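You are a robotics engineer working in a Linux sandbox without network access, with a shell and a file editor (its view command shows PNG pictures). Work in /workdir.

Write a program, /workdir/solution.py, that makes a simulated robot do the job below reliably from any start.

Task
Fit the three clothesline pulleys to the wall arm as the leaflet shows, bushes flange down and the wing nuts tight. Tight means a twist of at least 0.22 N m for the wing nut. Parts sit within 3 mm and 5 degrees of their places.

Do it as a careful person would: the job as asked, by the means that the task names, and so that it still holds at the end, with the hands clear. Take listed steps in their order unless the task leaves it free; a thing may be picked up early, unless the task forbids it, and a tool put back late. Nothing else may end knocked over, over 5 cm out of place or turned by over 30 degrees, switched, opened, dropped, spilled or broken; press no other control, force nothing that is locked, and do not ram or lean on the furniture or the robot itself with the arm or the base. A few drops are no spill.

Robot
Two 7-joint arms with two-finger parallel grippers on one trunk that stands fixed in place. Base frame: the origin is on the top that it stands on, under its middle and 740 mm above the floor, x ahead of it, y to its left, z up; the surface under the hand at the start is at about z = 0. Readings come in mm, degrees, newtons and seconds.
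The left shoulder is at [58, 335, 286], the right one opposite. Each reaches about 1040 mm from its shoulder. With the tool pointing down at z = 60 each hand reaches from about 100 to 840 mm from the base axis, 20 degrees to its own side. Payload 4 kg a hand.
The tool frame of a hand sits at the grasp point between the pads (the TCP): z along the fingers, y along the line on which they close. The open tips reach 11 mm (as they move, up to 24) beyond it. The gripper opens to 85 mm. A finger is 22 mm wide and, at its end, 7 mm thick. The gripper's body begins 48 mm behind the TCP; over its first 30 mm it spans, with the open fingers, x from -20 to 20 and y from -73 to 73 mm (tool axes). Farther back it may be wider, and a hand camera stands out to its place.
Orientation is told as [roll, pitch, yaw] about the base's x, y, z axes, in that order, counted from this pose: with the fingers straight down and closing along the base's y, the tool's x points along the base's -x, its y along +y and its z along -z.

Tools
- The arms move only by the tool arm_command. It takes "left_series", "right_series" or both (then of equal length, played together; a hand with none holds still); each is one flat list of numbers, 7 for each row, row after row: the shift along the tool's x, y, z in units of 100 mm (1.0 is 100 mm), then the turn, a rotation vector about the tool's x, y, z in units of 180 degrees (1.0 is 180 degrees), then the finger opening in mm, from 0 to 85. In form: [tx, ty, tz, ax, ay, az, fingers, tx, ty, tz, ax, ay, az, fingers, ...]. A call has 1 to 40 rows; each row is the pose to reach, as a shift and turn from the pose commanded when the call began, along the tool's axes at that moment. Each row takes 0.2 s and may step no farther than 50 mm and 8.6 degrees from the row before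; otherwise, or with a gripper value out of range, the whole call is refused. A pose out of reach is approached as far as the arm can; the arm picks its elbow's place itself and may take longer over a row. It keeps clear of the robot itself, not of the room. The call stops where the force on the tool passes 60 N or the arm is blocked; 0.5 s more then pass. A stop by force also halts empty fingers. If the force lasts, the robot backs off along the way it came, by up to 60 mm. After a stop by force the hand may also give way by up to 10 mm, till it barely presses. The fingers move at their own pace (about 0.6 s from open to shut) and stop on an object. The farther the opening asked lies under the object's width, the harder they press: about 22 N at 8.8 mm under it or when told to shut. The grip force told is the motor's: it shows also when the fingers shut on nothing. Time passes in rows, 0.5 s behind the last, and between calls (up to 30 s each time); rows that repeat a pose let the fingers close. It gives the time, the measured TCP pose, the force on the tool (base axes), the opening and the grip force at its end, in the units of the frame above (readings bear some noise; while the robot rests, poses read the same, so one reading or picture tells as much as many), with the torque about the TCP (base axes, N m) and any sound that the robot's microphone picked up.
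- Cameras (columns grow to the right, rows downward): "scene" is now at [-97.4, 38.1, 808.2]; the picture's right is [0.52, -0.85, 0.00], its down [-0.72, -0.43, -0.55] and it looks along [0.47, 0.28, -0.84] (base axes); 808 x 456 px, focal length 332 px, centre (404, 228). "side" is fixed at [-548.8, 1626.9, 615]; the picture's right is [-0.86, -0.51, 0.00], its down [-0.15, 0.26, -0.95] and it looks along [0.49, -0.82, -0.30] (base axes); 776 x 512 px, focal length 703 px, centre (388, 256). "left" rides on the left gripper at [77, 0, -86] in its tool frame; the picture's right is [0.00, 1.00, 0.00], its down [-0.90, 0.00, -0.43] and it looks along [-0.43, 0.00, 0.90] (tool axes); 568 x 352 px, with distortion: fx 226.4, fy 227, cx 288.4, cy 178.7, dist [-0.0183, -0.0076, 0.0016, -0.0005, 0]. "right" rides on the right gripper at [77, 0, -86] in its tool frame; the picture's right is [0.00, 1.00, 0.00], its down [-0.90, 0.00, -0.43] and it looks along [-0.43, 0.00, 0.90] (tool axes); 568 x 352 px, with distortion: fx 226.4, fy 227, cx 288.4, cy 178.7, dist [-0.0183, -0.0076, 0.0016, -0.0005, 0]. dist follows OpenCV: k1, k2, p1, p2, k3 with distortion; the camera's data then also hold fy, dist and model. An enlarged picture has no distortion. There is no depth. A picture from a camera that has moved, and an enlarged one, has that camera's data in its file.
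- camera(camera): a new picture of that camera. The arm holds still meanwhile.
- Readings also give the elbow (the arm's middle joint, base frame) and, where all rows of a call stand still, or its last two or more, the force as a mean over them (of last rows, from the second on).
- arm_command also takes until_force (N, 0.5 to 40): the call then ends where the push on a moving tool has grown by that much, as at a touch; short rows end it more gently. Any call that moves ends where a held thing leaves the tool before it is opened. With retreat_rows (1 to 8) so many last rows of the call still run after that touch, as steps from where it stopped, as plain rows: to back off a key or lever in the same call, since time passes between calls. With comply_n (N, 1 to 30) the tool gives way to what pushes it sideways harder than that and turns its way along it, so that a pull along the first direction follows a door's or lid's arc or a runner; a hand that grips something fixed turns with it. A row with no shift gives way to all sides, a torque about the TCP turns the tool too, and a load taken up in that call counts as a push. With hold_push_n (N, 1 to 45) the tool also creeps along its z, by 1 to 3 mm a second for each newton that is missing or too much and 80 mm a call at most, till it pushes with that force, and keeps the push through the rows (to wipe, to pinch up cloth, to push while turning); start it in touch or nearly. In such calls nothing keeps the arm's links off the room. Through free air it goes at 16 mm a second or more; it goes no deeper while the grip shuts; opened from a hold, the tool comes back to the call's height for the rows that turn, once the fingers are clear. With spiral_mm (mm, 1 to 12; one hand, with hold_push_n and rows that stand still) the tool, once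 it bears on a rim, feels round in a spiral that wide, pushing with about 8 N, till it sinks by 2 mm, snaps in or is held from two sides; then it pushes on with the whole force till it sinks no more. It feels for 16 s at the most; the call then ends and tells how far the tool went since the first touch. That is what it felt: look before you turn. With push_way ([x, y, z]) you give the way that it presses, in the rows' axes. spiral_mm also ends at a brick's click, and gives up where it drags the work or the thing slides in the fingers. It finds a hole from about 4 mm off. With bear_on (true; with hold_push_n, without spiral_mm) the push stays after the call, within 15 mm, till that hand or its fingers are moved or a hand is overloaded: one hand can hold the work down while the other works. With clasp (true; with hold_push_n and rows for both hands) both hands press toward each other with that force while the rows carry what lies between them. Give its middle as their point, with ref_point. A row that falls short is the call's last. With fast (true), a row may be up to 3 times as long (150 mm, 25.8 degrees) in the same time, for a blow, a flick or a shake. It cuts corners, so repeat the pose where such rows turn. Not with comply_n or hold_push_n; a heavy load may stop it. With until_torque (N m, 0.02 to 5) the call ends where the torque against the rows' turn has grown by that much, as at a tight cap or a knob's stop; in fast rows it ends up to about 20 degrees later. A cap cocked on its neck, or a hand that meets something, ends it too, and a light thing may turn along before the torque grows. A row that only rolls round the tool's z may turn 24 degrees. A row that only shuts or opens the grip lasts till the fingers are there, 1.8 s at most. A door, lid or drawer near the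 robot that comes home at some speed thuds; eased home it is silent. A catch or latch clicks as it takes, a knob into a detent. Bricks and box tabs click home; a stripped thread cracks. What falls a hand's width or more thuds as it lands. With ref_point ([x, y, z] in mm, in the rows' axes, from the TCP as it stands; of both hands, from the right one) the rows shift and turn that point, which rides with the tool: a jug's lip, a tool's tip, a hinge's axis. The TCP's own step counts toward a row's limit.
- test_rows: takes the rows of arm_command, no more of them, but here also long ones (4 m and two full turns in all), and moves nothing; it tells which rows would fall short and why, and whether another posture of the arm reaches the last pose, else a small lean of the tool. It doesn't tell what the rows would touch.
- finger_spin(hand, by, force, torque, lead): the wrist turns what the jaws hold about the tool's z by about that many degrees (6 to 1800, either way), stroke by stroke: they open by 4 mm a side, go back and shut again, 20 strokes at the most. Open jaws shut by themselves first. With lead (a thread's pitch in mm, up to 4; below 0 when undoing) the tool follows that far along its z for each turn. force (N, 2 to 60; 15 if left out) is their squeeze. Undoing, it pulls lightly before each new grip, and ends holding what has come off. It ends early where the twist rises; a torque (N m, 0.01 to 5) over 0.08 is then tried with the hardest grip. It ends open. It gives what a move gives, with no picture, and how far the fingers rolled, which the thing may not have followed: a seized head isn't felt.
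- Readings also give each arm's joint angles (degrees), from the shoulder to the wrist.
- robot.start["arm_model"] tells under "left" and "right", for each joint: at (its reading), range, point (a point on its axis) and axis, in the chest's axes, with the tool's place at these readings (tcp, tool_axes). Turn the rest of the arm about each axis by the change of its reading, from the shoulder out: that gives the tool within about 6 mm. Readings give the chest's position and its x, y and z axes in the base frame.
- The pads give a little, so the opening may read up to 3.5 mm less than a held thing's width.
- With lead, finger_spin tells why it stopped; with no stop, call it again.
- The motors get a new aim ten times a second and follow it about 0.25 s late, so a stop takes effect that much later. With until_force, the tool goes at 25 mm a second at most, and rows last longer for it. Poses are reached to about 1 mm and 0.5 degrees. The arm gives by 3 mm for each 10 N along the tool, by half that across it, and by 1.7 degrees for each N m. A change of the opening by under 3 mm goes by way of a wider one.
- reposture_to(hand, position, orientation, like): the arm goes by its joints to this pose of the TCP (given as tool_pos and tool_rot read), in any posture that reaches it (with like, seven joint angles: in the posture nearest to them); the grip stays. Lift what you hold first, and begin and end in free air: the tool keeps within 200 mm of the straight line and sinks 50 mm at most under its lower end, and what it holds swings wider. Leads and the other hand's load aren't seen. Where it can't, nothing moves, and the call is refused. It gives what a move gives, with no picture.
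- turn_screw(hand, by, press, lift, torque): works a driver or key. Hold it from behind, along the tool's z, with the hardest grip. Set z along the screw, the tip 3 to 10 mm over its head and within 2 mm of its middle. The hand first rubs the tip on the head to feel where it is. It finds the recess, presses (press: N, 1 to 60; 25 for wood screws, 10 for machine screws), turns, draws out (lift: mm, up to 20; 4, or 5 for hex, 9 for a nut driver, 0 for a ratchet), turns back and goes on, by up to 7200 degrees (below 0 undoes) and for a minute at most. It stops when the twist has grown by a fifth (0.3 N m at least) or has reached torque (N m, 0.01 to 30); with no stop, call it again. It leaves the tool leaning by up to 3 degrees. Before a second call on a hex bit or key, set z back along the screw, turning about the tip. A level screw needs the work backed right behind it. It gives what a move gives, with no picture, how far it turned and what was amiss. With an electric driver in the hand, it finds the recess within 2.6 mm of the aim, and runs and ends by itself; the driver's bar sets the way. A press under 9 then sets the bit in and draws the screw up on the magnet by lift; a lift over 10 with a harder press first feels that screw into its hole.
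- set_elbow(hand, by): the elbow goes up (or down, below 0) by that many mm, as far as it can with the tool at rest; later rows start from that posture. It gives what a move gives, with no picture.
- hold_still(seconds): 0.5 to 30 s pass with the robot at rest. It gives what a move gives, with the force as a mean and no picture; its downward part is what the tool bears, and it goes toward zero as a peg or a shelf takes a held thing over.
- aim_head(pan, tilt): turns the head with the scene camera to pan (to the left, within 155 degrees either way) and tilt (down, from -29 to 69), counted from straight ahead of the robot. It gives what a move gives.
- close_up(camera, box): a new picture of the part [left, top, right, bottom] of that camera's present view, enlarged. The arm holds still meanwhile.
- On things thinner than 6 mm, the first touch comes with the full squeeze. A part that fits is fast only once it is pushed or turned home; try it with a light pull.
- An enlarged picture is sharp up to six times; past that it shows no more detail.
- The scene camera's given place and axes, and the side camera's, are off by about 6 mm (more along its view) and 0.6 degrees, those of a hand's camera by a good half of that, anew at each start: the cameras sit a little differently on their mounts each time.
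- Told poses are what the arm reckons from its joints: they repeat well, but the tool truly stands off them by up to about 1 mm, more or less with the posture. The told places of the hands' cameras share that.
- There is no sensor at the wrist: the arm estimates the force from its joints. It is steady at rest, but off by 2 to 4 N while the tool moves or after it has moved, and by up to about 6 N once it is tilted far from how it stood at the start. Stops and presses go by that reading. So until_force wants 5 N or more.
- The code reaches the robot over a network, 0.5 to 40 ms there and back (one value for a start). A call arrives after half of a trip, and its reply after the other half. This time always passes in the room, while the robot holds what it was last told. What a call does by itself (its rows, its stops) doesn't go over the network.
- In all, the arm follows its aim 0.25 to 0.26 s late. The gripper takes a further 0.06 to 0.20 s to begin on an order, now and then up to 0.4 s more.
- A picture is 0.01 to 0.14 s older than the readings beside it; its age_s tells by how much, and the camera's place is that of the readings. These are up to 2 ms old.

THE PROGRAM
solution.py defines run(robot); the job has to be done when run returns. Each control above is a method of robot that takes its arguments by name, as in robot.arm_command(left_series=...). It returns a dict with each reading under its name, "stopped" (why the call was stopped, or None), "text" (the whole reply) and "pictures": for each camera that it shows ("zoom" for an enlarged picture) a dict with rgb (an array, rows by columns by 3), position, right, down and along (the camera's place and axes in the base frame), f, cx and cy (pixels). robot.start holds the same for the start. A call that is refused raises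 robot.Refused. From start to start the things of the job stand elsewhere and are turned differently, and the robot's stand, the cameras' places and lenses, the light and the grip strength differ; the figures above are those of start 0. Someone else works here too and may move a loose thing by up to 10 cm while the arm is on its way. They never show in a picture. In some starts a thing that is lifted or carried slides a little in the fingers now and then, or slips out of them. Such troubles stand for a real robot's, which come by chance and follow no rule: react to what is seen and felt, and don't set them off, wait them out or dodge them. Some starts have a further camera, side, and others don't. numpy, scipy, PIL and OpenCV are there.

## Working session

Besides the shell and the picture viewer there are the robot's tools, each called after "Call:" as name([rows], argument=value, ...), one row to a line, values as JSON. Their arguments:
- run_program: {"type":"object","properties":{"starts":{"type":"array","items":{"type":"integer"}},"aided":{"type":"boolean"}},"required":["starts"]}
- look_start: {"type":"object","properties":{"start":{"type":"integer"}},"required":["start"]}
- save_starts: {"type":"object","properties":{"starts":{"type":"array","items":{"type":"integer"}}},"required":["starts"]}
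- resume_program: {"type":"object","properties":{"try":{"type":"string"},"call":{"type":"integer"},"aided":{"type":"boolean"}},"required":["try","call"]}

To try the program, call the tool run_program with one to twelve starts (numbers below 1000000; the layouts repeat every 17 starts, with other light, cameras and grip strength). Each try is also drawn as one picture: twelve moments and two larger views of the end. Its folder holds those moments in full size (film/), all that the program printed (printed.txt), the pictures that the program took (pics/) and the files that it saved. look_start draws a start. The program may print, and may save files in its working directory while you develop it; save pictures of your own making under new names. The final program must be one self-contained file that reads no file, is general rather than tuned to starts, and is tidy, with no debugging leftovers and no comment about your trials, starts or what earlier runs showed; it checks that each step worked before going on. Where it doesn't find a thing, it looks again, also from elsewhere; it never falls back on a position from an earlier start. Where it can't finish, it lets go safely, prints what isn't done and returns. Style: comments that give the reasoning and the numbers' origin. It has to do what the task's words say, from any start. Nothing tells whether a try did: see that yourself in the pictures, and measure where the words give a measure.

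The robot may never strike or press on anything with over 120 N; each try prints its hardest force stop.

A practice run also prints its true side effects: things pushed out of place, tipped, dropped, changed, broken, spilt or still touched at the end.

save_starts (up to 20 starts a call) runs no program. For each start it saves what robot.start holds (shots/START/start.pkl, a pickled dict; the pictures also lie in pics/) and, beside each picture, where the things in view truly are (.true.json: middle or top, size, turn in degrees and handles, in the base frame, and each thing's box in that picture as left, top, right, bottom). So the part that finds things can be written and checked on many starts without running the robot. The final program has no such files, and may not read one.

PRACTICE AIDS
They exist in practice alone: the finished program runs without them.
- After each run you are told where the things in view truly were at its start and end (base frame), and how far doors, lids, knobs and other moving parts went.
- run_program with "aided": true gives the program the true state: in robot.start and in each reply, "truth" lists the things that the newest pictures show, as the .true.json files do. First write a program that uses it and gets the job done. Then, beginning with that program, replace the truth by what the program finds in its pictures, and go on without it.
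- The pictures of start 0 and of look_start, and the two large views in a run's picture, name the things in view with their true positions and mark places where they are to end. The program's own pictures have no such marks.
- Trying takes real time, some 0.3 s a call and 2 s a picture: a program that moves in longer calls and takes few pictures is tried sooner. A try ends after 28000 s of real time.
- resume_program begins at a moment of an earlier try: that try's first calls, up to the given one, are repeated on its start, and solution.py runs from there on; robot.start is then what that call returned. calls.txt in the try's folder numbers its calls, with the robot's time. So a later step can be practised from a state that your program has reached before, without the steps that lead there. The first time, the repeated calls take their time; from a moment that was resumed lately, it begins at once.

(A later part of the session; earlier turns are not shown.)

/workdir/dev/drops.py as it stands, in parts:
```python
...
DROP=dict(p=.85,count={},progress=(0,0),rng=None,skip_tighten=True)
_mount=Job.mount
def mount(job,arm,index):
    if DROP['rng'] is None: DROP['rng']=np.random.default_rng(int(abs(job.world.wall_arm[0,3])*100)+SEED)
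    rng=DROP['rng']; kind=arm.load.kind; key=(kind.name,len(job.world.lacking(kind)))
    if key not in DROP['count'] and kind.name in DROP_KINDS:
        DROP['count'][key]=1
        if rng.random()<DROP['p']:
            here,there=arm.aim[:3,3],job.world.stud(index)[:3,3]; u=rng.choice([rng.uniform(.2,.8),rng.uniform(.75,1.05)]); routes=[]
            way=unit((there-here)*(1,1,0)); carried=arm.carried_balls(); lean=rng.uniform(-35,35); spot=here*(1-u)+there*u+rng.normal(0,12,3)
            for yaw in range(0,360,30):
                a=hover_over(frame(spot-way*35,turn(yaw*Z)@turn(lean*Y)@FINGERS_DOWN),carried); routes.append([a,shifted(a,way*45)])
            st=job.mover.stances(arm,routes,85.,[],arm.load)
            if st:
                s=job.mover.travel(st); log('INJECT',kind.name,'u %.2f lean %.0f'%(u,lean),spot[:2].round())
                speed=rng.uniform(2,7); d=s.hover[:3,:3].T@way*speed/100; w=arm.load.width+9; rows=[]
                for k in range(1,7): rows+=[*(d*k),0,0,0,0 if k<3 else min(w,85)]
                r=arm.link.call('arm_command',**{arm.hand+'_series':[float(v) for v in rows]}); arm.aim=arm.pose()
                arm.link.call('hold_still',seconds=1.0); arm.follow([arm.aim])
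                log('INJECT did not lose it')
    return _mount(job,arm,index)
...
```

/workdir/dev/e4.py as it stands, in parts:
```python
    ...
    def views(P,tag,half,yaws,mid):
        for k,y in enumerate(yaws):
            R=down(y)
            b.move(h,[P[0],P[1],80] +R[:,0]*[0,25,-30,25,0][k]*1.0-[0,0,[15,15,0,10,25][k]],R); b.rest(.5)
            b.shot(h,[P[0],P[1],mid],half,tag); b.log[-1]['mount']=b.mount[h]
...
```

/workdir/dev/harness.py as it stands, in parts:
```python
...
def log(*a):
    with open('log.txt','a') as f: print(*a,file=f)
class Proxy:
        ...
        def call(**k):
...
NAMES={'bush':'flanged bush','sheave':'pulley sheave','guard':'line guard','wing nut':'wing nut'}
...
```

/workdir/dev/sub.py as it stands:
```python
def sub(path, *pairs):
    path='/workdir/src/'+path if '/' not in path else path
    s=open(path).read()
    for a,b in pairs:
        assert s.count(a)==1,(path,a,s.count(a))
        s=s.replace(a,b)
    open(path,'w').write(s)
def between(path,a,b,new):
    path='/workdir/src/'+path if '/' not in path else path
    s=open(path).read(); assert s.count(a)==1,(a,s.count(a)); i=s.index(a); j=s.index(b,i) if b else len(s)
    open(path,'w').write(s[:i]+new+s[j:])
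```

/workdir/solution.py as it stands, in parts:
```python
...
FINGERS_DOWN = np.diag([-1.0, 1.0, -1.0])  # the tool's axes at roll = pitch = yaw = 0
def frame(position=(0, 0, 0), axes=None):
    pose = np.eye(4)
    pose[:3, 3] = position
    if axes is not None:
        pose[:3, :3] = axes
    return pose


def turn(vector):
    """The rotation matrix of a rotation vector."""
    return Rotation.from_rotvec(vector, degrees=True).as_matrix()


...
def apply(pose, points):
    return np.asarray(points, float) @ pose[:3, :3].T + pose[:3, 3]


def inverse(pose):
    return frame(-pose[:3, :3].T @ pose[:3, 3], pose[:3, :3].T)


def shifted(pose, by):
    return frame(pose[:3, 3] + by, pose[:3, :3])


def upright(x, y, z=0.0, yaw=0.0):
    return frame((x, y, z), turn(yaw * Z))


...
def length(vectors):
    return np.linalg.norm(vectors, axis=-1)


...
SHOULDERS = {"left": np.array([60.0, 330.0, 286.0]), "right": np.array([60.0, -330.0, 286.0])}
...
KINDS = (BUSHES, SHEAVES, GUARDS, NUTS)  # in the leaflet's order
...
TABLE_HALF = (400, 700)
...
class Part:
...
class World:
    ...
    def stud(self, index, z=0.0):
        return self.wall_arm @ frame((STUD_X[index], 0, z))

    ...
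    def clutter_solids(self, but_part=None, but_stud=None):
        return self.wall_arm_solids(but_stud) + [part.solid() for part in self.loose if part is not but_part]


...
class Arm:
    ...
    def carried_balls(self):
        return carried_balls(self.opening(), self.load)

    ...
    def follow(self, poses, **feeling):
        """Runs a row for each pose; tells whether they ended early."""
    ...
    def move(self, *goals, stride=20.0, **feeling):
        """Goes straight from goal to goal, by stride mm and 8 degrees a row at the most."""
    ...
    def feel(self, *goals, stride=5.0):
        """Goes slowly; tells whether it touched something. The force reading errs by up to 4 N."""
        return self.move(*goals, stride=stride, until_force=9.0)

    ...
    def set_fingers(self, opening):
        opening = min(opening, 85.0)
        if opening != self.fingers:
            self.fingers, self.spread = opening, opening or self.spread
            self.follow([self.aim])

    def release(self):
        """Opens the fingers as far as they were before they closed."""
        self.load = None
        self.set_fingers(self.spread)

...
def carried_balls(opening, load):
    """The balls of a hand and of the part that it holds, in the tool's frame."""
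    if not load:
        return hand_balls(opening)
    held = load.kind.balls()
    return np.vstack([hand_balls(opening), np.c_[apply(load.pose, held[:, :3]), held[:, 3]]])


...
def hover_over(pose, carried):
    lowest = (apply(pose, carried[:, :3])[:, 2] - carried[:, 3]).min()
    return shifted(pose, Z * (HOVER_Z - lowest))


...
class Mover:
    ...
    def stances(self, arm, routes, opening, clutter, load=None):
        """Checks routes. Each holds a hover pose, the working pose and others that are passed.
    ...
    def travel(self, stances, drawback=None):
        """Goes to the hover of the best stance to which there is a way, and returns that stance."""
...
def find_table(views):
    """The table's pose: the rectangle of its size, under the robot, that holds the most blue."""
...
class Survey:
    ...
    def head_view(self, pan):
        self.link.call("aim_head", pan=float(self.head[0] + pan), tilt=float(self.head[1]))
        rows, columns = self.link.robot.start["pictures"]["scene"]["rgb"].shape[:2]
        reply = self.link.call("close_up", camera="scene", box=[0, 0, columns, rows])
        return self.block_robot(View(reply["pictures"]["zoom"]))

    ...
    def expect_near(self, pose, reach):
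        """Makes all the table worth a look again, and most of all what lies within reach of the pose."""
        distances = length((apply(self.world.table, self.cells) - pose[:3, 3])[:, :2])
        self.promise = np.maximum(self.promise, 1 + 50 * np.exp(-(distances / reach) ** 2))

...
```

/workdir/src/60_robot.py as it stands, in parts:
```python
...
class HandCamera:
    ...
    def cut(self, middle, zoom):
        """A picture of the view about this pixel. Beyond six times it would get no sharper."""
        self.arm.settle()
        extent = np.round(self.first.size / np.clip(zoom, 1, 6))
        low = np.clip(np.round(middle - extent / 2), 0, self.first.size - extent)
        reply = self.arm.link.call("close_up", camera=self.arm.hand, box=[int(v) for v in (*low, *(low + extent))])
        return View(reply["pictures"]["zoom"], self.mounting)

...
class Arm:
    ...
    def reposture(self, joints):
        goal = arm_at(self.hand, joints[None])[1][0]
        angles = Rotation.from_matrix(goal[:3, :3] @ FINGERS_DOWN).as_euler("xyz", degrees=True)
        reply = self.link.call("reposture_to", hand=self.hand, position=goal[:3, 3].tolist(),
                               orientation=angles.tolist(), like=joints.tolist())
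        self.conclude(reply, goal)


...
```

```bash
cd /workdir && for s in 111 114 123; do echo == $s; grep -E "^(PRINT|RESCUE|PICK|PUT_DOWN|LOSE)" runs/026_start$s/log.txt | grep -A7 PRINT | cut -c1-170 | head -12; done
```

```text
== 111
PRINT Trying anew: the fingers did not close on the sheave.
PICK (left, load(w48 lean 0), 0.00, None) sheave[375. 459.   0.   3.] tilt 0
PICK (left, load(w48 lean 33), 43.56, None) sheave[ 98. 432.   0.   1.] tilt 0
PUT_DOWN left arr(3, 3) 
PICK (left, load(w48 lean 5), 1.00, None) sheave[310. 440.   0. -90.] tilt 0
PICK (left, load(w63 lean 0), 0.00, None) guard[392.  67.   0. -41.] tilt 0
PICK (left, load(w63 lean 5), 1.00, None) guard[135.  57.   0.  64.] tilt 0
PICK (left, load(w63 lean 25), 25.00, None) guard[  86. -101.    0.   20.] tilt 0
PRINT Not done: wing nut on stud 1, wing nut on stud 2, wing nut on stud 3, tightening stud 1, tightening stud 2, tightening stud 3.
PRINT end real 676 cpu 62
== 114
PRINT Trying anew: the fingers did not close on the sheave.
PICK (right, load(w48 lean 5), 1.00, None) sheave[258. 351.   0.   3.] tilt 0
PICK (right, load(w63 lean 0), 0.00, None) guard[ 572. -190.    0.  -78.] tilt 0
PICK (right, load(w63 lean 0), 0.00, None) guard[361. -28.   0.  31.] tilt 0
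PICK (right, load(w63 lean 0), 0.00, None) guard[452. -36.   0. -88.] tilt 0
PRINT Not done: wing nut on stud 1, wing nut on stud 2, wing nut on stud 3, tightening stud 1, tightening stud 2, tightening stud 3.
PRINT end real 626 cpu 59
== 123
PRINT Trying anew: the fingers did not close on the guard.
PICK (left, load(w63 lean 5), 1.00, None) guard[472. 190.   0. -42.] tilt 0
PICK (right, load(w63 lean 0), 7.00, None) guard[ 34. 121.   0.  13.] tilt 0
PICK (left, load(w63 lean 25), 32.00, None) guard[142. 181.   0. -36.] tilt 0
PRINT Not done: wing nut on stud 1, wing nut on stud 2, wing nut on stud 3, tightening stud 1, tightening stud 2, tightening stud 3.
PRINT end real 748 cpu 112
```

```bash
cd /workdir && cat dev/drops.py; grep -n "def arm_of" -A4 dev/*.py | head -8; grep -n "def part_of" -A4 dev/*.py | head -8;  grep -n "def leaf_of" -A3 dev/*.py | head -6; sed -n '195,215p' runs/021_start111/calls.txt | tr '\n' ';'; echo; sed -n '160,176p' runs/022_start114/calls.txt | tr '\n' ';'; echo; awk '{print $1,$2,$4}' runs/022_start123/calls.txt | sed -n '225,300p' | sed 's/arm_command/A/; s/reposture_to/R/; s/close_up/C/; s/hold_still/H/' | tr '\n' ';'
```

```text
# ======== drop test: practice of the recovery ========
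DROP=dict(p=.85,count={},progress=(0,0),rng=None,skip_tighten=True)
_mount=Job.mount
def mount(job,arm,index):
    if DROP['rng'] is None: DROP['rng']=np.random.default_rng(int(abs(job.world.wall_arm[0,3])*100)+SEED)
    rng=DROP['rng']; kind=arm.load.kind; key=(kind.name,len(job.world.lacking(kind)))
    if key not in DROP['count'] and kind.name in DROP_KINDS:
        DROP['count'][key]=1
        if rng.random()<DROP['p']:
            here,there=arm.aim[:3,3],job.world.stud(index)[:3,3]; u=rng.choice([rng.uniform(.2,.8),rng.uniform(.75,1.05)]); routes=[]
            way=unit((there-here)*(1,1,0)); carried=arm.carried_balls(); lean=rng.uniform(-35,35); spot=here*(1-u)+there*u+rng.normal(0,12,3)
            for yaw in range(0,360,30):
                a=hover_over(frame(spot-way*35,turn(yaw*Z)@turn(lean*Y)@FINGERS_DOWN),carried); routes.append([a,shifted(a,way*45)])
            st=job.mover.stances(arm,routes,85.,[],arm.load)
            if st:
                s=job.mover.travel(st); log('INJECT',kind.name,'u %.2f lean %.0f'%(u,lean),spot[:2].round())
                speed=rng.uniform(2,7); d=s.hover[:3,:3].T@way*speed/100; w=arm.load.width+9; rows=[]
                for k in range(1,7): rows+=[*(d*k),0,0,0,0 if k<3 else min(w,85)]
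                r=arm.link.call('arm_command',**{arm.hand+'_series':[float(v) for v in rows]}); arm.aim=arm.pose()
                arm.link.call('hold_still',seconds=1.0); arm.follow([arm.aim])
                log('INJECT did not lose it')
    return _mount(job,arm,index)
Job.mount=mount
if DROP['skip_tighten']:
    def tighten(job,index): job.world.tight.add(index)
    Job.tighten=tighten
    Job.shift_wall_arm=lambda job:False
def STOP(job):
    n=sum(map(len,job.world.fitted))
    if n>DROP['progress'][0]: DROP['progress']=(n,PROXY.time)
    return PROXY.time-DROP['progress'][1]>550 or time.time()-_T0>4500
def work(self):
    for _ in range(200):
        try:
            for arm in self.arms: self.free_hand(arm)
            step=self.next_step()
            if step is None: return
            step()
        except Trouble as trouble:
            log('PRINT',trouble); self.mover.shun_last()
Job.work=work
SEED=0; DROP_KINDS=list(NAMES)
dev/lay.py:10:def arm_of(t): return upright(t['centre'][0],t['centre'][1],0,t['yaw'])@frame((22.5,0,0))
dev/lay.py-11-def leaf_of(t): return upright(t['centre'][0],t['centre'][1],0,t['yaw']+90)@frame((-96,0,0))
dev/lay.py-12-if __name__=='__main__':
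dev/lay.py-13-    ims=[]
dev/lay.py-14-    for k in range(17):
dev/lay.py:8:def part_of(t):
dev/lay.py-9-    k=NAMES[t['name']]; return Part(k,upright(t['centre'][0],t['centre'][1],t['foot_top_z'][0],t['yaw']+(90 if k is NUTS else 0)))
dev/lay.py-10-def arm_of(t): return upright(t['centre'][0],t['centre'][1],0,t['yaw'])@frame((22.5,0,0))
dev/lay.py-11-def leaf_of(t): return upright(t['centre'][0],t['centre'][1],0,t['yaw']+90)@frame((-96,0,0))
dev/lay.py-12-if __name__=='__main__':
dev/lay.py:11:def leaf_of(t): return upright(t['centre'][0],t['centre'][1],0,t['yaw']+90)@frame((-96,0,0))
dev/lay.py-12-if __name__=='__main__':
dev/lay.py-13-    ims=[]
dev/lay.py-14-    for k in range(17):
195 308.8 s close_up;196 309.6 s close_up;197 310.4 s close_up;198 316.8 s reposture_to;199 320.5 s reposture_to;200 321.5 s hold_still;201 321.6 s close_up;202 321.6 s close_up;203 322.2 s close_up;204 328.6 s reposture_to;205 329.7 s hold_still;206 329.7 s close_up;207 329.7 s close_up;208 334.9 s reposture_to;209 337.2 s reposture_to;210 341.2 s reposture_to;211 342.2 s hold_still;212 342.2 s close_up;213 342.2 s close_up;214 343.1 s close_up;215 350.0 s reposture_to;
160 253.5 s reposture_to;161 255.4 s reposture_to;162 259.6 s reposture_to;163 263.7 s reposture_to;164 264.7 s hold_still;165 264.8 s close_up;166 264.9 s close_up;167 269.5 s arm_command;168 270.9 s arm_command;169 272.2 s arm_command;170 274.4 s arm_command;171 279.5 s reposture_to;172 281.9 s reposture_to;173 283.0 s hold_still;174 283.0 s close_up;175 283.1 s close_up;176 283.2 s close_up;
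225 360.9 A;226 362.3 A;227 364.5 A;228 367.4 R;229 369.1 R;230 372.8 R;231 373.8 H;232 373.8 C;233 373.9 C;234 374.1 C;235 374.2 C;236 377.6 A;237 378.6 H;238 383.6 A;239 384.5 A;240 386.4 A;241 387.5 H;242 387.5 C;243 396.0 R;244 403.3 R;245 404.3 H;246 404.4 C;247 405.0 C;248 409.4 A;249 411.0 A;250 413.2 A;251 415.6 R;252 416.9 A;253 423.0 R;254 424.0 H;255 424.0 C;256 424.1 C;257 433.6 R;258 434.7 H;259 434.7 C;260 445.1 R;261 446.1 H;262 446.1 C;263 446.2 C;264 449.5 C;265 456.3 R;266 457.3 H;267 457.3 C;268 465.9 R;269 466.9 H;270 466.9 C;271 472.7 R;272 473.8 H;273 473.8 C;274 473.8 C;275 476.9 C;276 477.4 C;277 478.0 C;278 483.9 R;279 484.9 H;280 484.9 C;281 495.1 R;282 496.1 H;283 496.1 C;284 496.2 C;285 497.8 C;286 498.4 C;287 505.1 R;288 506.1 H;289 506.2 C;290 514.7 R;291 515.7 H;292 515.7 C;293 521.5 R;294 522.5 H;295 522.5 C;296 522.6 C;297 525.9 C;298 526.6 C;299 533.1 R;300 538.3 R;
```

```bash
cd /workdir && cat > dev/resume.py <<'EOF'

# ======== resume harness: rebuilds the record from the truth ========
_run2=run
SEEN={}
def collect(r):
    for t in r.get('truth') or []: SEEN[t['name'],round(t['centre'][0]),round(t['centre'][1])]=t
def run(robot):
    pics={}
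    for cam in ('scene','left','right'):
        r=robot.camera(camera=cam); pics[cam]=r['pictures'][cam]; robot.start.update({k:v for k,v in r.items() if k!='pictures'}); collect(r)
    robot.start['pictures']=pics
    _run2(robot)
def find_room(self):
    w=self.world; views=[]
    for pan in (-50,50,0):
        views.append(self.head_view(pan)); collect(self.link.call('camera',camera='scene'))
    w.table=find_table(views)[1]
    one=lambda name:[t for t in SEEN.values() if t['name']==name][0]
    t=one('wall arm'); w.wall_arm=upright(*t['centre'][:2],0,t['yaw'])@frame((22.5,0,0))
    t=one('leaflet'); w.leaflet=upright(*t['centre'][:2],0,t['yaw']+90)@frame((-96,0,0))
    for index in range(3):
        on=[k for k,kind in enumerate(KINDS) for t in SEEN.values() if t['name']==NAMES[kind.name] and length(np.subtract(t['centre'][:2],w.stud(index)[:2,3]))<5]
        for kind in KINDS[:max(on,default=-1)+1]: w.fitted[index].append(Part(kind,upright(0,0,kind.seat_z)))
    self.astray.update(KINDS); self.expect_near(upright(*NEAR),120); log('RESUMED',[len(f) for f in w.fitted])
Survey.find_room=find_room
_first=[]
def STOP(job):
    n=sum(map(len,job.world.fitted))
    if n and not _first: _first.extend([n,PROXY.time,min(map(len,job.world.fitted))])
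    return bool(_first) and (min(map(len,job.world.fitted))>_first[2] or PROXY.time>_first[1]+500)
NEAR=(60,330)
EOF
cat src/*.py dev/harness.py dev/resume.py > solution.py; python3 -m py_compile solution.py
```

```text
(no output)
```

Call:
resume_program(try="021_start111", call=212, aided=true)

```text
start 111: the program ran to its end; ended at 348 s after 12 calls; force stops 0; side effects: none; picture: runs/027_start111/film.png
truly, at the start (base frame, mm): wall arm middle [285.0, 180.0, 40.0], turned -91.0 degrees; flanged bush middle [433.0, 467.0, 12.0], turned -101.0 degrees; pulley sheave middle [418.0, 229.0, 9.0], turned -114.0 degrees; line guard middle [132.0, 55.0, 18.0], turned 64.0 degrees; flanged bush middle [132.0, 256.0, 12.0], turned 89.0 degrees; pulley sheave middle [313.0, 416.0, 9.0], turned -171.0 degrees; line guard middle [392.0, 63.0, 18.0], turned 139.0 degrees; flanged bush middle [379.0, 161.0, 12.0], turned -3.0 degrees; pulley sheave middle [97.0, 428.0, 9.0], turned 37.0 degrees; line guard middle [81.0, -105.0, 18.0], turned 19.0 degrees; wing nut middle [509.0, -187.0, 11.0], turned -42.0 degrees; wing nut middle [385.0, -157.0, 11.0], turned -132.0 degrees; wing nut middle [243.0, -101.0, 11.0], turned -9.0 degrees; leaflet middle [569.0, 150.0, 133.0], turned -90.0 degrees
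truly, at the end (base frame, mm): wall arm middle [285.0, 180.0, 40.0], turned -91.0 degrees; flanged bush middle [284.0, 53.0, 28.0], turned 124.0 degrees; pulley sheave middle [284.0, 53.0, 28.0], turned -145.0 degrees; line guard middle [132.0, 55.0, 18.0], turned 64.0 degrees; flanged bush middle [285.0, 159.0, 28.0], turned 89.0 degrees; pulley sheave middle [285.0, 158.0, 28.0], turned 83.0 degrees; line guard middle [392.0, 63.0, 18.0], turned 139.0 degrees; flanged bush middle [285.0, 264.0, 28.0], turned -2.0 degrees; pulley sheave middle [96.0, 373.0, 9.0], turned 38.0 degrees; line guard middle [81.0, -105.0, 18.0], turned 19.0 degrees; wing nut middle [509.0, -187.0, 11.0], turned -42.0 degrees; wing nut middle [385.0, -157.0, 11.0], turned -132.0 degrees; wing nut middle [243.0, -101.0, 11.0], turned -9.0 degrees
[9 t348] eback (most recent call last):
  File "solution.py", line 2403, in run
    try: _run(PROXY)
         ~~~~^^^^^^^
  File "solution.py", line 2310, in run
    job.work()
    ~~~~~~~~^^
  File "solution.
 ~~~~^^^^^^^
  File "solution.py", line 2310, in run
    job.work()
    ~~~~~~~~^^
  File "solution.py", line 2276, in work
    step()
    ~~~~^^
  File "solution.py", line 2435, in find_room
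    t=one('leaflet'); w.leaflet=upright(*t['centre'][:2],0,t['yaw']+90)@frame((-96,0,0))
  File "solution.py", line 2433, in <lambda>
    one=lambda name:[t for t in SEEN.values() if t['name']==name][0]
                    ~~~~~~~~~~~~~~~~~~~~~~~~~~~~~~~~~~~~~~~~~~~~~^^^
IndexError: list index out of range

[9 t348] end real 381 cpu 1
```

Call:
resume_program(try="022_start123", call=258, aided=true)

```text
start 123: the program ran to its end; ended at 759 s after 112 calls; force stops 0; side effects: none; picture: runs/028_start123/film.png
truly, at the start (base frame, mm): wall arm middle [330.0, 335.0, 40.0], turned 131.0 degrees; flanged bush middle [606.0, 276.0, 12.0], turned 176.0 degrees; pulley sheave middle [439.0, 519.0, 9.0], turned -153.0 degrees; line guard middle [30.0, 118.0, 18.0], turned 13.0 degrees; flanged bush middle [255.0, 87.0, 12.0], turned 173.0 degrees; pulley sheave middle [370.0, 136.0, 9.0], turned 42.0 degrees; line guard middle [139.0, 178.0, 18.0], turned 143.0 degrees; flanged bush middle [505.0, 319.0, 12.0], turned -49.0 degrees; pulley sheave middle [654.0, 219.0, 9.0], turned 46.0 degrees; line guard middle [507.0, 132.0, 18.0], turned 142.0 degrees; wing nut middle [-74.0, -143.0, 11.0], turned 10.0 degrees; wing nut middle [42.0, -210.0, 11.0], turned -5.0 degrees; wing nut middle [213.0, 124.0, 11.0], turned -12.0 degrees; leaflet middle [508.0, -84.0, 133.0], turned -135.0 degrees
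truly, at the end (base frame, mm): wall arm middle [330.0, 335.0, 40.0], turned 131.0 degrees; flanged bush middle [316.0, 352.0, 28.0], turned -146.0 degrees; pulley sheave middle [316.0, 352.0, 28.0], turned -156.0 degrees; line guard middle [385.0, 273.0, 27.0], turned -49.0 degrees; flanged bush middle [385.0, 273.0, 28.0], turned 129.0 degrees; pulley sheave middle [385.0, 272.0, 28.0], turned 81.0 degrees; line guard middle [246.0, 431.0, 27.0], turned -49.0 degrees; flanged bush middle [247.0, 431.0, 28.0], turned 14.0 degrees; pulley sheave middle [246.0, 431.0, 28.0], turned 120.0 degrees; line guard middle [316.0, 351.0, 27.0], turned -49.0 degrees; wing nut middle [-74.0, -143.0, 11.0], turned 10.0 degrees; wing nut middle [42.0, -210.0, 11.0], turned -5.0 degrees; wing nut middle [213.0, 124.0, 11.0], turned -12.0 degrees; leaflet middle [508.0, -84.0, 133.0], turned -135.0 degrees
[109 t759] Not done: wing nut on stud 1, wing nut on stud 2, wing nut on stud 3, tightening stud 1, tightening stud 2, tightening stud 3.
[109 t759] end real 1057 cpu 186
```

Call:
resume_program(try="022_start114", call=173, aided=true)

```text
start 114: the program ran to its end; ended at 568 s after 74 calls; force stops 0; side effects: none; picture: runs/029_start114/film.png
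truly, at the start (base frame, mm): wall arm middle [228.0, 118.0, 40.0], turned 17.0 degrees; flanged bush middle [348.0, 525.0, 12.0], turned 4.0 degrees; pulley sheave middle [213.0, 576.0, 9.0], turned -4.0 degrees; line guard middle [363.0, -30.0, 18.0], turned 31.0 degrees; flanged bush middle [272.0, 255.0, 12.0], turned -56.0 degrees; pulley sheave middle [544.0, 562.0, 9.0], turned -72.0 degrees; line guard middle [574.0, -193.0, 18.0], turned 102.0 degrees; flanged bush middle [450.0, 305.0, 12.0], turned 68.0 degrees; pulley sheave middle [199.0, 317.0, 9.0], turned 24.0 degrees; line guard middle [454.0, -39.0, 18.0], turned 92.0 degrees; wing nut middle [118.0, -90.0, 11.0], turned -25.0 degrees; wing nut middle [396.0, -106.0, 11.0], turned 121.0 degrees; wing nut middle [480.0, 27.0, 11.0], turned -67.0 degrees; leaflet middle [619.0, 200.0, 133.0], turned -90.0 degrees
truly, at the end (base frame, mm): wall arm middle [228.0, 118.0, 40.0], turned 17.0 degrees; flanged bush middle [350.0, 155.0, 28.0], turned -52.0 degrees; pulley sheave middle [251.0, 125.0, 28.0], turned -19.0 degrees; line guard middle [363.0, -30.0, 18.0], turned 31.0 degrees; flanged bush middle [251.0, 124.0, 28.0], turned -52.0 degrees; pulley sheave middle [351.0, 155.0, 28.0], turned -39.0 degrees; line guard middle [574.0, -193.0, 18.0], turned 102.0 degrees; flanged bush middle [149.0, 93.0, 28.0], turned 70.0 degrees; pulley sheave middle [150.0, 93.0, 28.0], turned 62.0 degrees; line guard middle [454.0, -39.0, 18.0], turned 92.0 degrees; wing nut middle [118.0, -90.0, 11.0], turned -25.0 degrees; wing nut middle [396.0, -106.0, 11.0], turned 121.0 degrees; wing nut middle [480.0, 27.0, 11.0], turned -67.0 degrees
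[71 t568] Not done: guard on stud 1, guard on stud 2, guard on stud 3, wing nut on stud 1, wing nut on stud 2, wing nut on stud 3, tightening stud 1, tightening stud 2, tightening stud 3.
[71 t568] end real 938 cpu 252
```

```bash
cd /workdir; for r in 029_start114 028_start123; do echo == $r; grep -E "^(STEP|PRINT|RESCUE|PICK|PUT_DOWN|LOSE|MOUNT|SEARCH|CALIB|RESUMED)|identify|pairing|rescue ->" runs/$r/log.txt | cut -c1-150 | head -42; done; grep -A40 '^PICK' runs/029_start114/log.txt | grep -E "arm_co" | head -7 | cut -c1-210
```

```text
== 029_start114
STEP at call 0 real 377 cpu 1 [0, 0, 0] [array([0., 0., 0.]), array([0., 0., 0.])] loose 0
RESUMED [1, 2, 2]
STEP at call 9 real 390 cpu 1 [1, 2, 2] [array([0., 0., 0.]), array([0., 0., 0.])] loose 0
STEP at call 13 real 403 cpu 3 [1, 2, 2] [array([0., 0., 0.]), array([0., 0., 0.])] loose 0
STEP at call 16 real 411 cpu 7 [1, 2, 2] [array([0., 0., 0.]), array([0., 0., 0.])] loose 0
SEARCH sheave
  identify -> sheave[142. 344.   0.   1.] tilt 0 0.1s
  identify -> None 21.1s
  identify -> guard[370. -35.   0.  30.] tilt 0 0.6s
  identify -> guard[461. -44.   0. -89.] tilt 0 3.0s
  identify -> wing nut[ 404. -112.    0.   31.] tilt 0 0.5s
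  identify -> wing nut[123. -96.   0.  65.] tilt 0 0.5s
  identify -> None 38.2s
  identify -> None 38.5s
  identify -> None 39.6s
  identify -> None 54.5s
  identify -> None 5.9s
  pairing -> (sheave[142. 344.   0.   1.] tilt 0, 0, (right, load(w48 lean 25), 32.00, None), (right, load(w48 lean 25), 32.00, None)) 1.1s
PICK (right, load(w48 lean 25), 32.00, None) sheave[142. 344.   0.   1.] tilt 0
CALIBRATE right
  identify -> sheave[137. 348.   0.   0.] tilt 0 0.1s
  identify -> None 6.2s
  identify -> None 5.1s
  identify -> None 5.9s
  identify -> None 6.2s
  identify -> None 6.1s
  identify -> None 6.1s
MOUNT right 0
STEP at call 70 real 936 cpu 252 [2, 2, 2] [array([0., 0., 0.]), array([-1.3,  0.5, -0.3])] loose 4
PRINT Not done: guard on stud 1, guard on stud 2, guard on stud 3, wing nut on stud 1, wing nut on stud 2, wing nut on stud 3, tightening stud 1, tigh
PRINT end real 938 cpu 252
== 028_start123
STEP at call 0 real 513 cpu 1 [0, 0, 0] [array([0., 0., 0.]), array([0., 0., 0.])] loose 0
RESUMED [3, 3, 2]
STEP at call 9 real 523 cpu 1 [3, 3, 2] [array([0., 0., 0.]), array([0., 0., 0.])] loose 0
STEP at call 12 real 533 cpu 2 [3, 3, 2] [array([0., 0., 0.]), array([0., 0., 0.])] loose 0
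STEP at call 15 real 542 cpu 8 [3, 3, 2] [array([0., 0., 0.]), array([0., 0., 0.])] loose 0
SEARCH guard
  identify -> guard[  9. 251.  14. 180.] tilt 90 2.8s
  identify -> wing nut[217. 125.   0.  78.] tilt 0 0.5s
  identify -> wing nut[635. 774.   6. 139.] tilt 40 4.1s
  identify -> None 4.1s
  identify -> None 4.1s
  identify -> None 38.7s
  identify -> None 43.9s
  identify -> None 4.8s
RESCUE guard[  9. 251.  14. 180.] tilt 90
PICK (left, load(w69 lean 120), 16.89, arr(3, 3)) guard[  9. 251.  14. 180.] tilt 90
CALIBRATE left
  identify -> guard[   3.  250.   15. -179.] tilt 92 3.4s
PUT_DOWN left arr(3, 3) 
  rescue -> True 14.1s
STEP at call 60 real 834 cpu 127 [3, 3, 2] [array([ 0.5,  2.5, -0.2]), array([0., 0., 0.])] loose 3
SEARCH guard
RESCUE guard[ 192.  207.   14. -135.] tilt 90
PICK (left, load(w63 lean 54), 16.76, arr(3, 3)) guard[ 192.  207.   14. -135.] tilt 90
  identify -> guard[ 193.  208.   15. -136.] tilt 91 0.3s
  identify -> None 4.6s
PUT_DOWN left arr(3, 3) 
  identify -> None 5.1s
  rescue -> True 11.4s
STEP at call 82 real 911 cpu 139 [3, 3, 2] [array([ 0.5,  2.5, -0.2]), array([0., 0., 0.])] loose 3
SEARCH guard
  pairing -> (guard[240. 255.   0.  90.] tilt 0, 2, (left, load(w63 lean 25), 25.00, None), (left, load(w63 lean 25), 25.00, None)) 0.1s
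PICK (left, load(w63 lean 25), 25.00, None) guard[240. 255.   0.  90.] tilt 0
  identify -> guard[241. 243.   0.  90.] tilt 0 0.6s
  identify -> None 41.5s
MOUNT left 2
STEP at call 105 real 1041 cpu 184 [3, 3, 3] [array([ 0.5,  2.5, -0.2]), array([0., 0., 0.])] loose 2
PRINT Not done: wing nut on stud 1, wing nut on stud 2, wing nut on stud 3, tightening stud 1, tightening stud 2, tightening stud 3.
PRINT end real 1057 cpu 186
   34 t475 arm_co r 8  [403.8, -112.2, 114.3] [-0.1, 0.1, -119.1] F [1.2, -2.4, 0.0] T 0.09 op 85.3 q [ 15  30 -24 110  17  44  12]  {"right joints allow a turn about the tool's z of": [270.0, -210.0]}
   37 t479 arm_co r 8  [403.8, -112.4, 114.6] [0.3, -0.1, -28.9] F [1.9, -3.1, 0.6] T 0.02 op 85.3 q [  0  37 -48 109  36  50  84]  {"right joints allow a turn about the tool's z of": [360.0, -120.0]}
   40 t481 arm_co r 1  [403.8, -112.3, 114.6] [0.2, -0.1, -29.2] F [0.8, -2.9, 0.7] T -0.06 op 62.3 q [  0  37 -48 109  36  50  84]  {"right joints allow a turn about the tool's z of": [360.0, -120.0]}
```

```bash
cd /workdir && python3 - <<'EOF'
import sys; sys.path.insert(0,'dev')
from sub import *
sub('dev/resume.py',("    t=one('leaflet'); w.leaflet=upright(*t['centre'][:2],0,t['yaw']+90)@frame((-96,0,0))\n","    w.leaflet=upright(569,150,0,0)@frame((-96,0,0))\n"),
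("self.astray.update(KINDS);","self.astray.add(next(filter(w.lacking,KINDS)));"))
EOF
cat src/*.py dev/harness.py dev/resume.py > solution.py; python3 -m py_compile solution.py
```

```text
(no output)
```

Call:
resume_program(try="021_start111", call=212, aided=true)

```text
start 111: the program ran to its end; ended at 470 s after 82 calls; force stops 0; side effects: none; picture: runs/030_start111/film.png
truly, at the start (base frame, mm): wall arm middle [285.0, 180.0, 40.0], turned -91.0 degrees; flanged bush middle [433.0, 467.0, 12.0], turned -101.0 degrees; pulley sheave middle [418.0, 229.0, 9.0], turned -114.0 degrees; line guard middle [132.0, 55.0, 18.0], turned 64.0 degrees; flanged bush middle [132.0, 256.0, 12.0], turned 89.0 degrees; pulley sheave middle [313.0, 416.0, 9.0], turned -171.0 degrees; line guard middle [392.0, 63.0, 18.0], turned 139.0 degrees; flanged bush middle [379.0, 161.0, 12.0], turned -3.0 degrees; pulley sheave middle [97.0, 428.0, 9.0], turned 37.0 degrees; line guard middle [81.0, -105.0, 18.0], turned 19.0 degrees; wing nut middle [509.0, -187.0, 11.0], turned -42.0 degrees; wing nut middle [385.0, -157.0, 11.0], turned -132.0 degrees; wing nut middle [243.0, -101.0, 11.0], turned -9.0 degrees; leaflet middle [569.0, 150.0, 133.0], turned -90.0 degrees
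truly, at the end (base frame, mm): wall arm middle [285.0, 180.0, 40.0], turned -91.0 degrees; flanged bush middle [284.0, 53.0, 28.0], turned 124.0 degrees; pulley sheave middle [284.0, 53.0, 28.0], turned -145.0 degrees; line guard middle [132.0, 55.0, 18.0], turned 64.0 degrees; flanged bush middle [285.0, 159.0, 28.0], turned 89.0 degrees; pulley sheave middle [285.0, 158.0, 28.0], turned 83.0 degrees; line guard middle [392.0, 63.0, 18.0], turned 139.0 degrees; flanged bush middle [285.0, 264.0, 28.0], turned -2.0 degrees; pulley sheave middle [285.0, 263.0, 28.0], turned -55.0 degrees; line guard middle [81.0, -105.0, 18.0], turned 19.0 degrees; wing nut middle [509.0, -187.0, 11.0], turned -42.0 degrees; wing nut middle [385.0, -157.0, 11.0], turned -132.0 degrees; wing nut middle [243.0, -101.0, 11.0], turned -9.0 degrees; leaflet middle [569.0, 150.0, 133.0], turned -90.0 degrees
[79 t470] Not done: guard on stud 1, guard on stud 2, guard on stud 3, wing nut on stud 1, wing nut on stud 2, wing nut on stud 3, tightening stud 1, tightening stud 2, tightening stud 3.
[79 t470] end real 218 cpu 25
```

```bash
cd /workdir; r=$(ls -d runs/* | tail -1); grep -E "^(STEP|PRINT|RESCUE|PICK|PUT_DOWN|LOSE|MOUNT|SEARCH|CALIB|RESUMED)|identify|pairing|rescue ->|clue sheave" $r/log.txt | cut -c1-150 | head -50; grep -A70 '^PICK' $r/log.txt | grep -E "arm_co" | head -9 | cut -c1-170
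```

```text
STEP at call 0 real 4 cpu 1 [0, 0, 0] [array([0., 0., 0.]), array([0., 0., 0.])] loose 0
RESUMED [1, 2, 2]
STEP at call 9 real 16 cpu 1 [1, 2, 2] [array([0., 0., 0.]), array([0., 0., 0.])] loose 0
STEP at call 12 real 29 cpu 3 [1, 2, 2] [array([0., 0., 0.]), array([0., 0., 0.])] loose 0
STEP at call 15 real 40 cpu 8 [1, 2, 2] [array([0., 0., 0.]), array([0., 0., 0.])] loose 0
SEARCH sheave
  clue sheave 0.56 [244. -96.]
  identify -> None 1.1s
  clue sheave 0.47 [ 316. -544.]
  identify -> None 1.0s
  clue sheave 0.33 [ 464. -544.]
  identify -> None 1.0s
  identify -> guard[390.  65.   0. -41.] tilt 0 0.7s
  identify -> guard[134.  56.   0.  64.] tilt 0 0.7s
  identify -> guard[  84. -102.    0.   20.] tilt 0 0.7s
  identify -> wing nut[244. -97.   0.  82.] tilt 0 0.7s
  clue sheave 0.36 [100. 392.]
  identify -> sheave[ 91. 377.   0.  -4.] tilt 0 0.1s
  pairing -> (sheave[ 91. 377.   0.  -4.] tilt 0, 0, (left, load(w48 lean 40), 64.00, None), (left, load(w48 lean 5), 1.00, None)) 0.7s
PICK (left, load(w48 lean 40), 64.00, None) sheave[ 91. 377.   0.  -4.] tilt 0
CALIBRATE left
  identify -> sheave[ 95. 375.   0.   0.] tilt 0 0.1s
PUT_DOWN left arr(3, 3) 
  identify -> None 0.8s
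STEP at call 58 real 159 cpu 23 [1, 2, 2] [array([-0.7,  2.3,  4.7]), array([0., 0., 0.])] loose 5
SEARCH sheave
  pairing -> (sheave[ 280.  440.    0. -105.] tilt 0, 0, (left, load(w48 lean 10), 4.00, None), (left, load(w48 lean 10), 4.00, None)) 0.7s
PICK (left, load(w48 lean 10), 4.00, None) sheave[ 280.  440.    0. -105.] tilt 0
  identify -> sheave[280. 440.   0.  -0.] tilt 0 0.1s
MOUNT left 0
STEP at call 78 real 215 cpu 25 [2, 2, 2] [array([-0.7,  2.3,  4.7]), array([0., 0., 0.])] loose 4
PRINT Not done: guard on stud 1, guard on stud 2, guard on stud 3, wing nut on stud 1, wing nut on stud 2, wing nut on stud 3, tightening stud 1, tigh
PRINT end real 218 cpu 25
   33 t395 arm_co l 8  [287.9, 264.1, 114.9] [-0.2, -0.2, -149.9] F [0.1, -1.4, 1.3] T -0.3 op 84.7 q [ 30  11  17 140  -7  30 -38]  {"left joints allow a turn about the 
   36 t399 arm_co l 8  [288.0, 264.1, 114.1] [0.1, -0.2, -60.2] F [0.0, -1.0, -0.1] T -0.08 op 84.7 q [  50   13   41  140  -17   30 -115]  {"left joints allow a turn abo
   39 t401 arm_co l 1  [287.6, 263.9, 114.0] [0.1, -0.2, -60.4] F [0.8, -0.2, 0.3] T -0.09 op 61.9 q [  50   13   41  141  -17   30 -115]  {"left joints allow a turn abou
   46 t417 arm_co l 29 {'until_force': 9.0} [97.1, 378.9, 24.6] [-0.1, -39.9, -120.2] F [0.3, 1.8, 1.2] T -0.31 op 61.9 q [-58  47   0 142  -2  31   1]  {"left joints all
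   47 t419 arm_co l 1  [97.6, 379.1, 24.7] [-0.1, -39.9, -119.8] F [0.3, 1.7, 1.9] T -0.3 op 47.5 q [-58  47   0 142  -2  31   1]  {"left joints allow a turn about the to
   48 t421 arm_co l 10  [122.1, 421.6, 26.2] [-0.1, -40.0, -119.8] F [0.8, 1.4, -0.8] T -0.31 op 47.5 q [-58  46   1 133  -2  41   1]  {"left joints allow a turn about th
   49 t424 arm_co l 10  [122.1, 421.9, 135.4] [-0.1, -39.9, -119.8] F [1.3, 1.5, -0.4] T -0.44 op 47.5 q [-57  26   2 131  -2  63   0]  {"left joints allow a turn about t
   55 t433 arm_co l 22 {'until_force': 9.0} [281.7, 444.3, 30.4] [-0.1, -40.0, -104.8] F [0.9, 1.7, 0.0] T -0.39 op 47.5 q [-49  48   0 114 -20  56 -10]  {"left joints al
   56 t434 arm_co l 3 {'until_force': 9.0} [281.7, 444.6, 24.7] [-0.2, -39.9, -104.8] F [0.3, 0.9, 5.4] T -0.41 op 47.5 q [-49  49   0 114 -20  56 -10]  {"left joints all
```

```bash
cd /workdir && python3 - <<'EOF'
s=open('dev/drops.py').read()
i=s.index("    if key not in DROP['count']"); j=s.index("    return _mount(job,arm,index)")
s=s[:i]+'''    if key not in DROP['count'] and key[1] in {'bush':[3],'sheave':[3],'guard':[3,1],'wing nut':[3,2]}[kind.name]:
        DROP['count'][key]=1
        for _ in range(40):
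            c=[SHOULDERS['left'][:2],np.zeros(2),SHOULDERS['right'][:2]][rng.choice([0,0,0,1,1,2])]; b=rng.uniform(-130,130); R=rng.uniform(62,85); lean=rng.uniform(10,55)
            out=turn(b*Z)@X; routes=[]
            if np.any(abs(apply(inverse(job.world.table),np.r_[c,0]+R*out)[:2])>np.subtract(TABLE_HALF,90)): continue
            for roll in (0,180):
                pose=frame(np.r_[c,rng.uniform(38,50)]+R*out,turn(b*Z)@turn(lean*Y)@turn(roll*Z)@FINGERS_DOWN); beside=shifted(pose,60*out)
                routes.append([hover_over(beside,arm.carried_balls()),pose,beside])
            st=job.mover.stances(arm,routes,85.,job.world.clutter_solids())
            if st:
                s=job.mover.travel(st); beside=shifted(s.pose,60*out); log('INJECT',kind.name,c,'b %.0f R %.0f lean %.0f'%(b,R,lean))
                with suppress(Shortfall): arm.feel(beside,s.pose)
                load=arm.load; arm.release(); arm.move(beside,s.hover); arm.set_fingers(0); arm.load=load; arm.follow([arm.aim])
                break
'''+s[j:]
s=s.replace("time.time()-_T0>4500","time.time()-_T0>2400").replace("log('PRINT',trouble);","log('PRINT',trouble); DROP['troubles']=DROP.get('troubles',0)+1;")
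s=s.replace("for _ in range(200):\n        try:","for _ in range(200):\n        if DROP.get('troubles',0)>40: return\n        try:")
open('dev/neardrops.py','w').write(s)
EOF
cat src/*.py dev/harness.py dev/neardrops.py > solution.py; python3 -m py_compile solution.py; python3 -m pyflakes solution.py | head -5
```

```text
python3.13: No module named pyflakes
```

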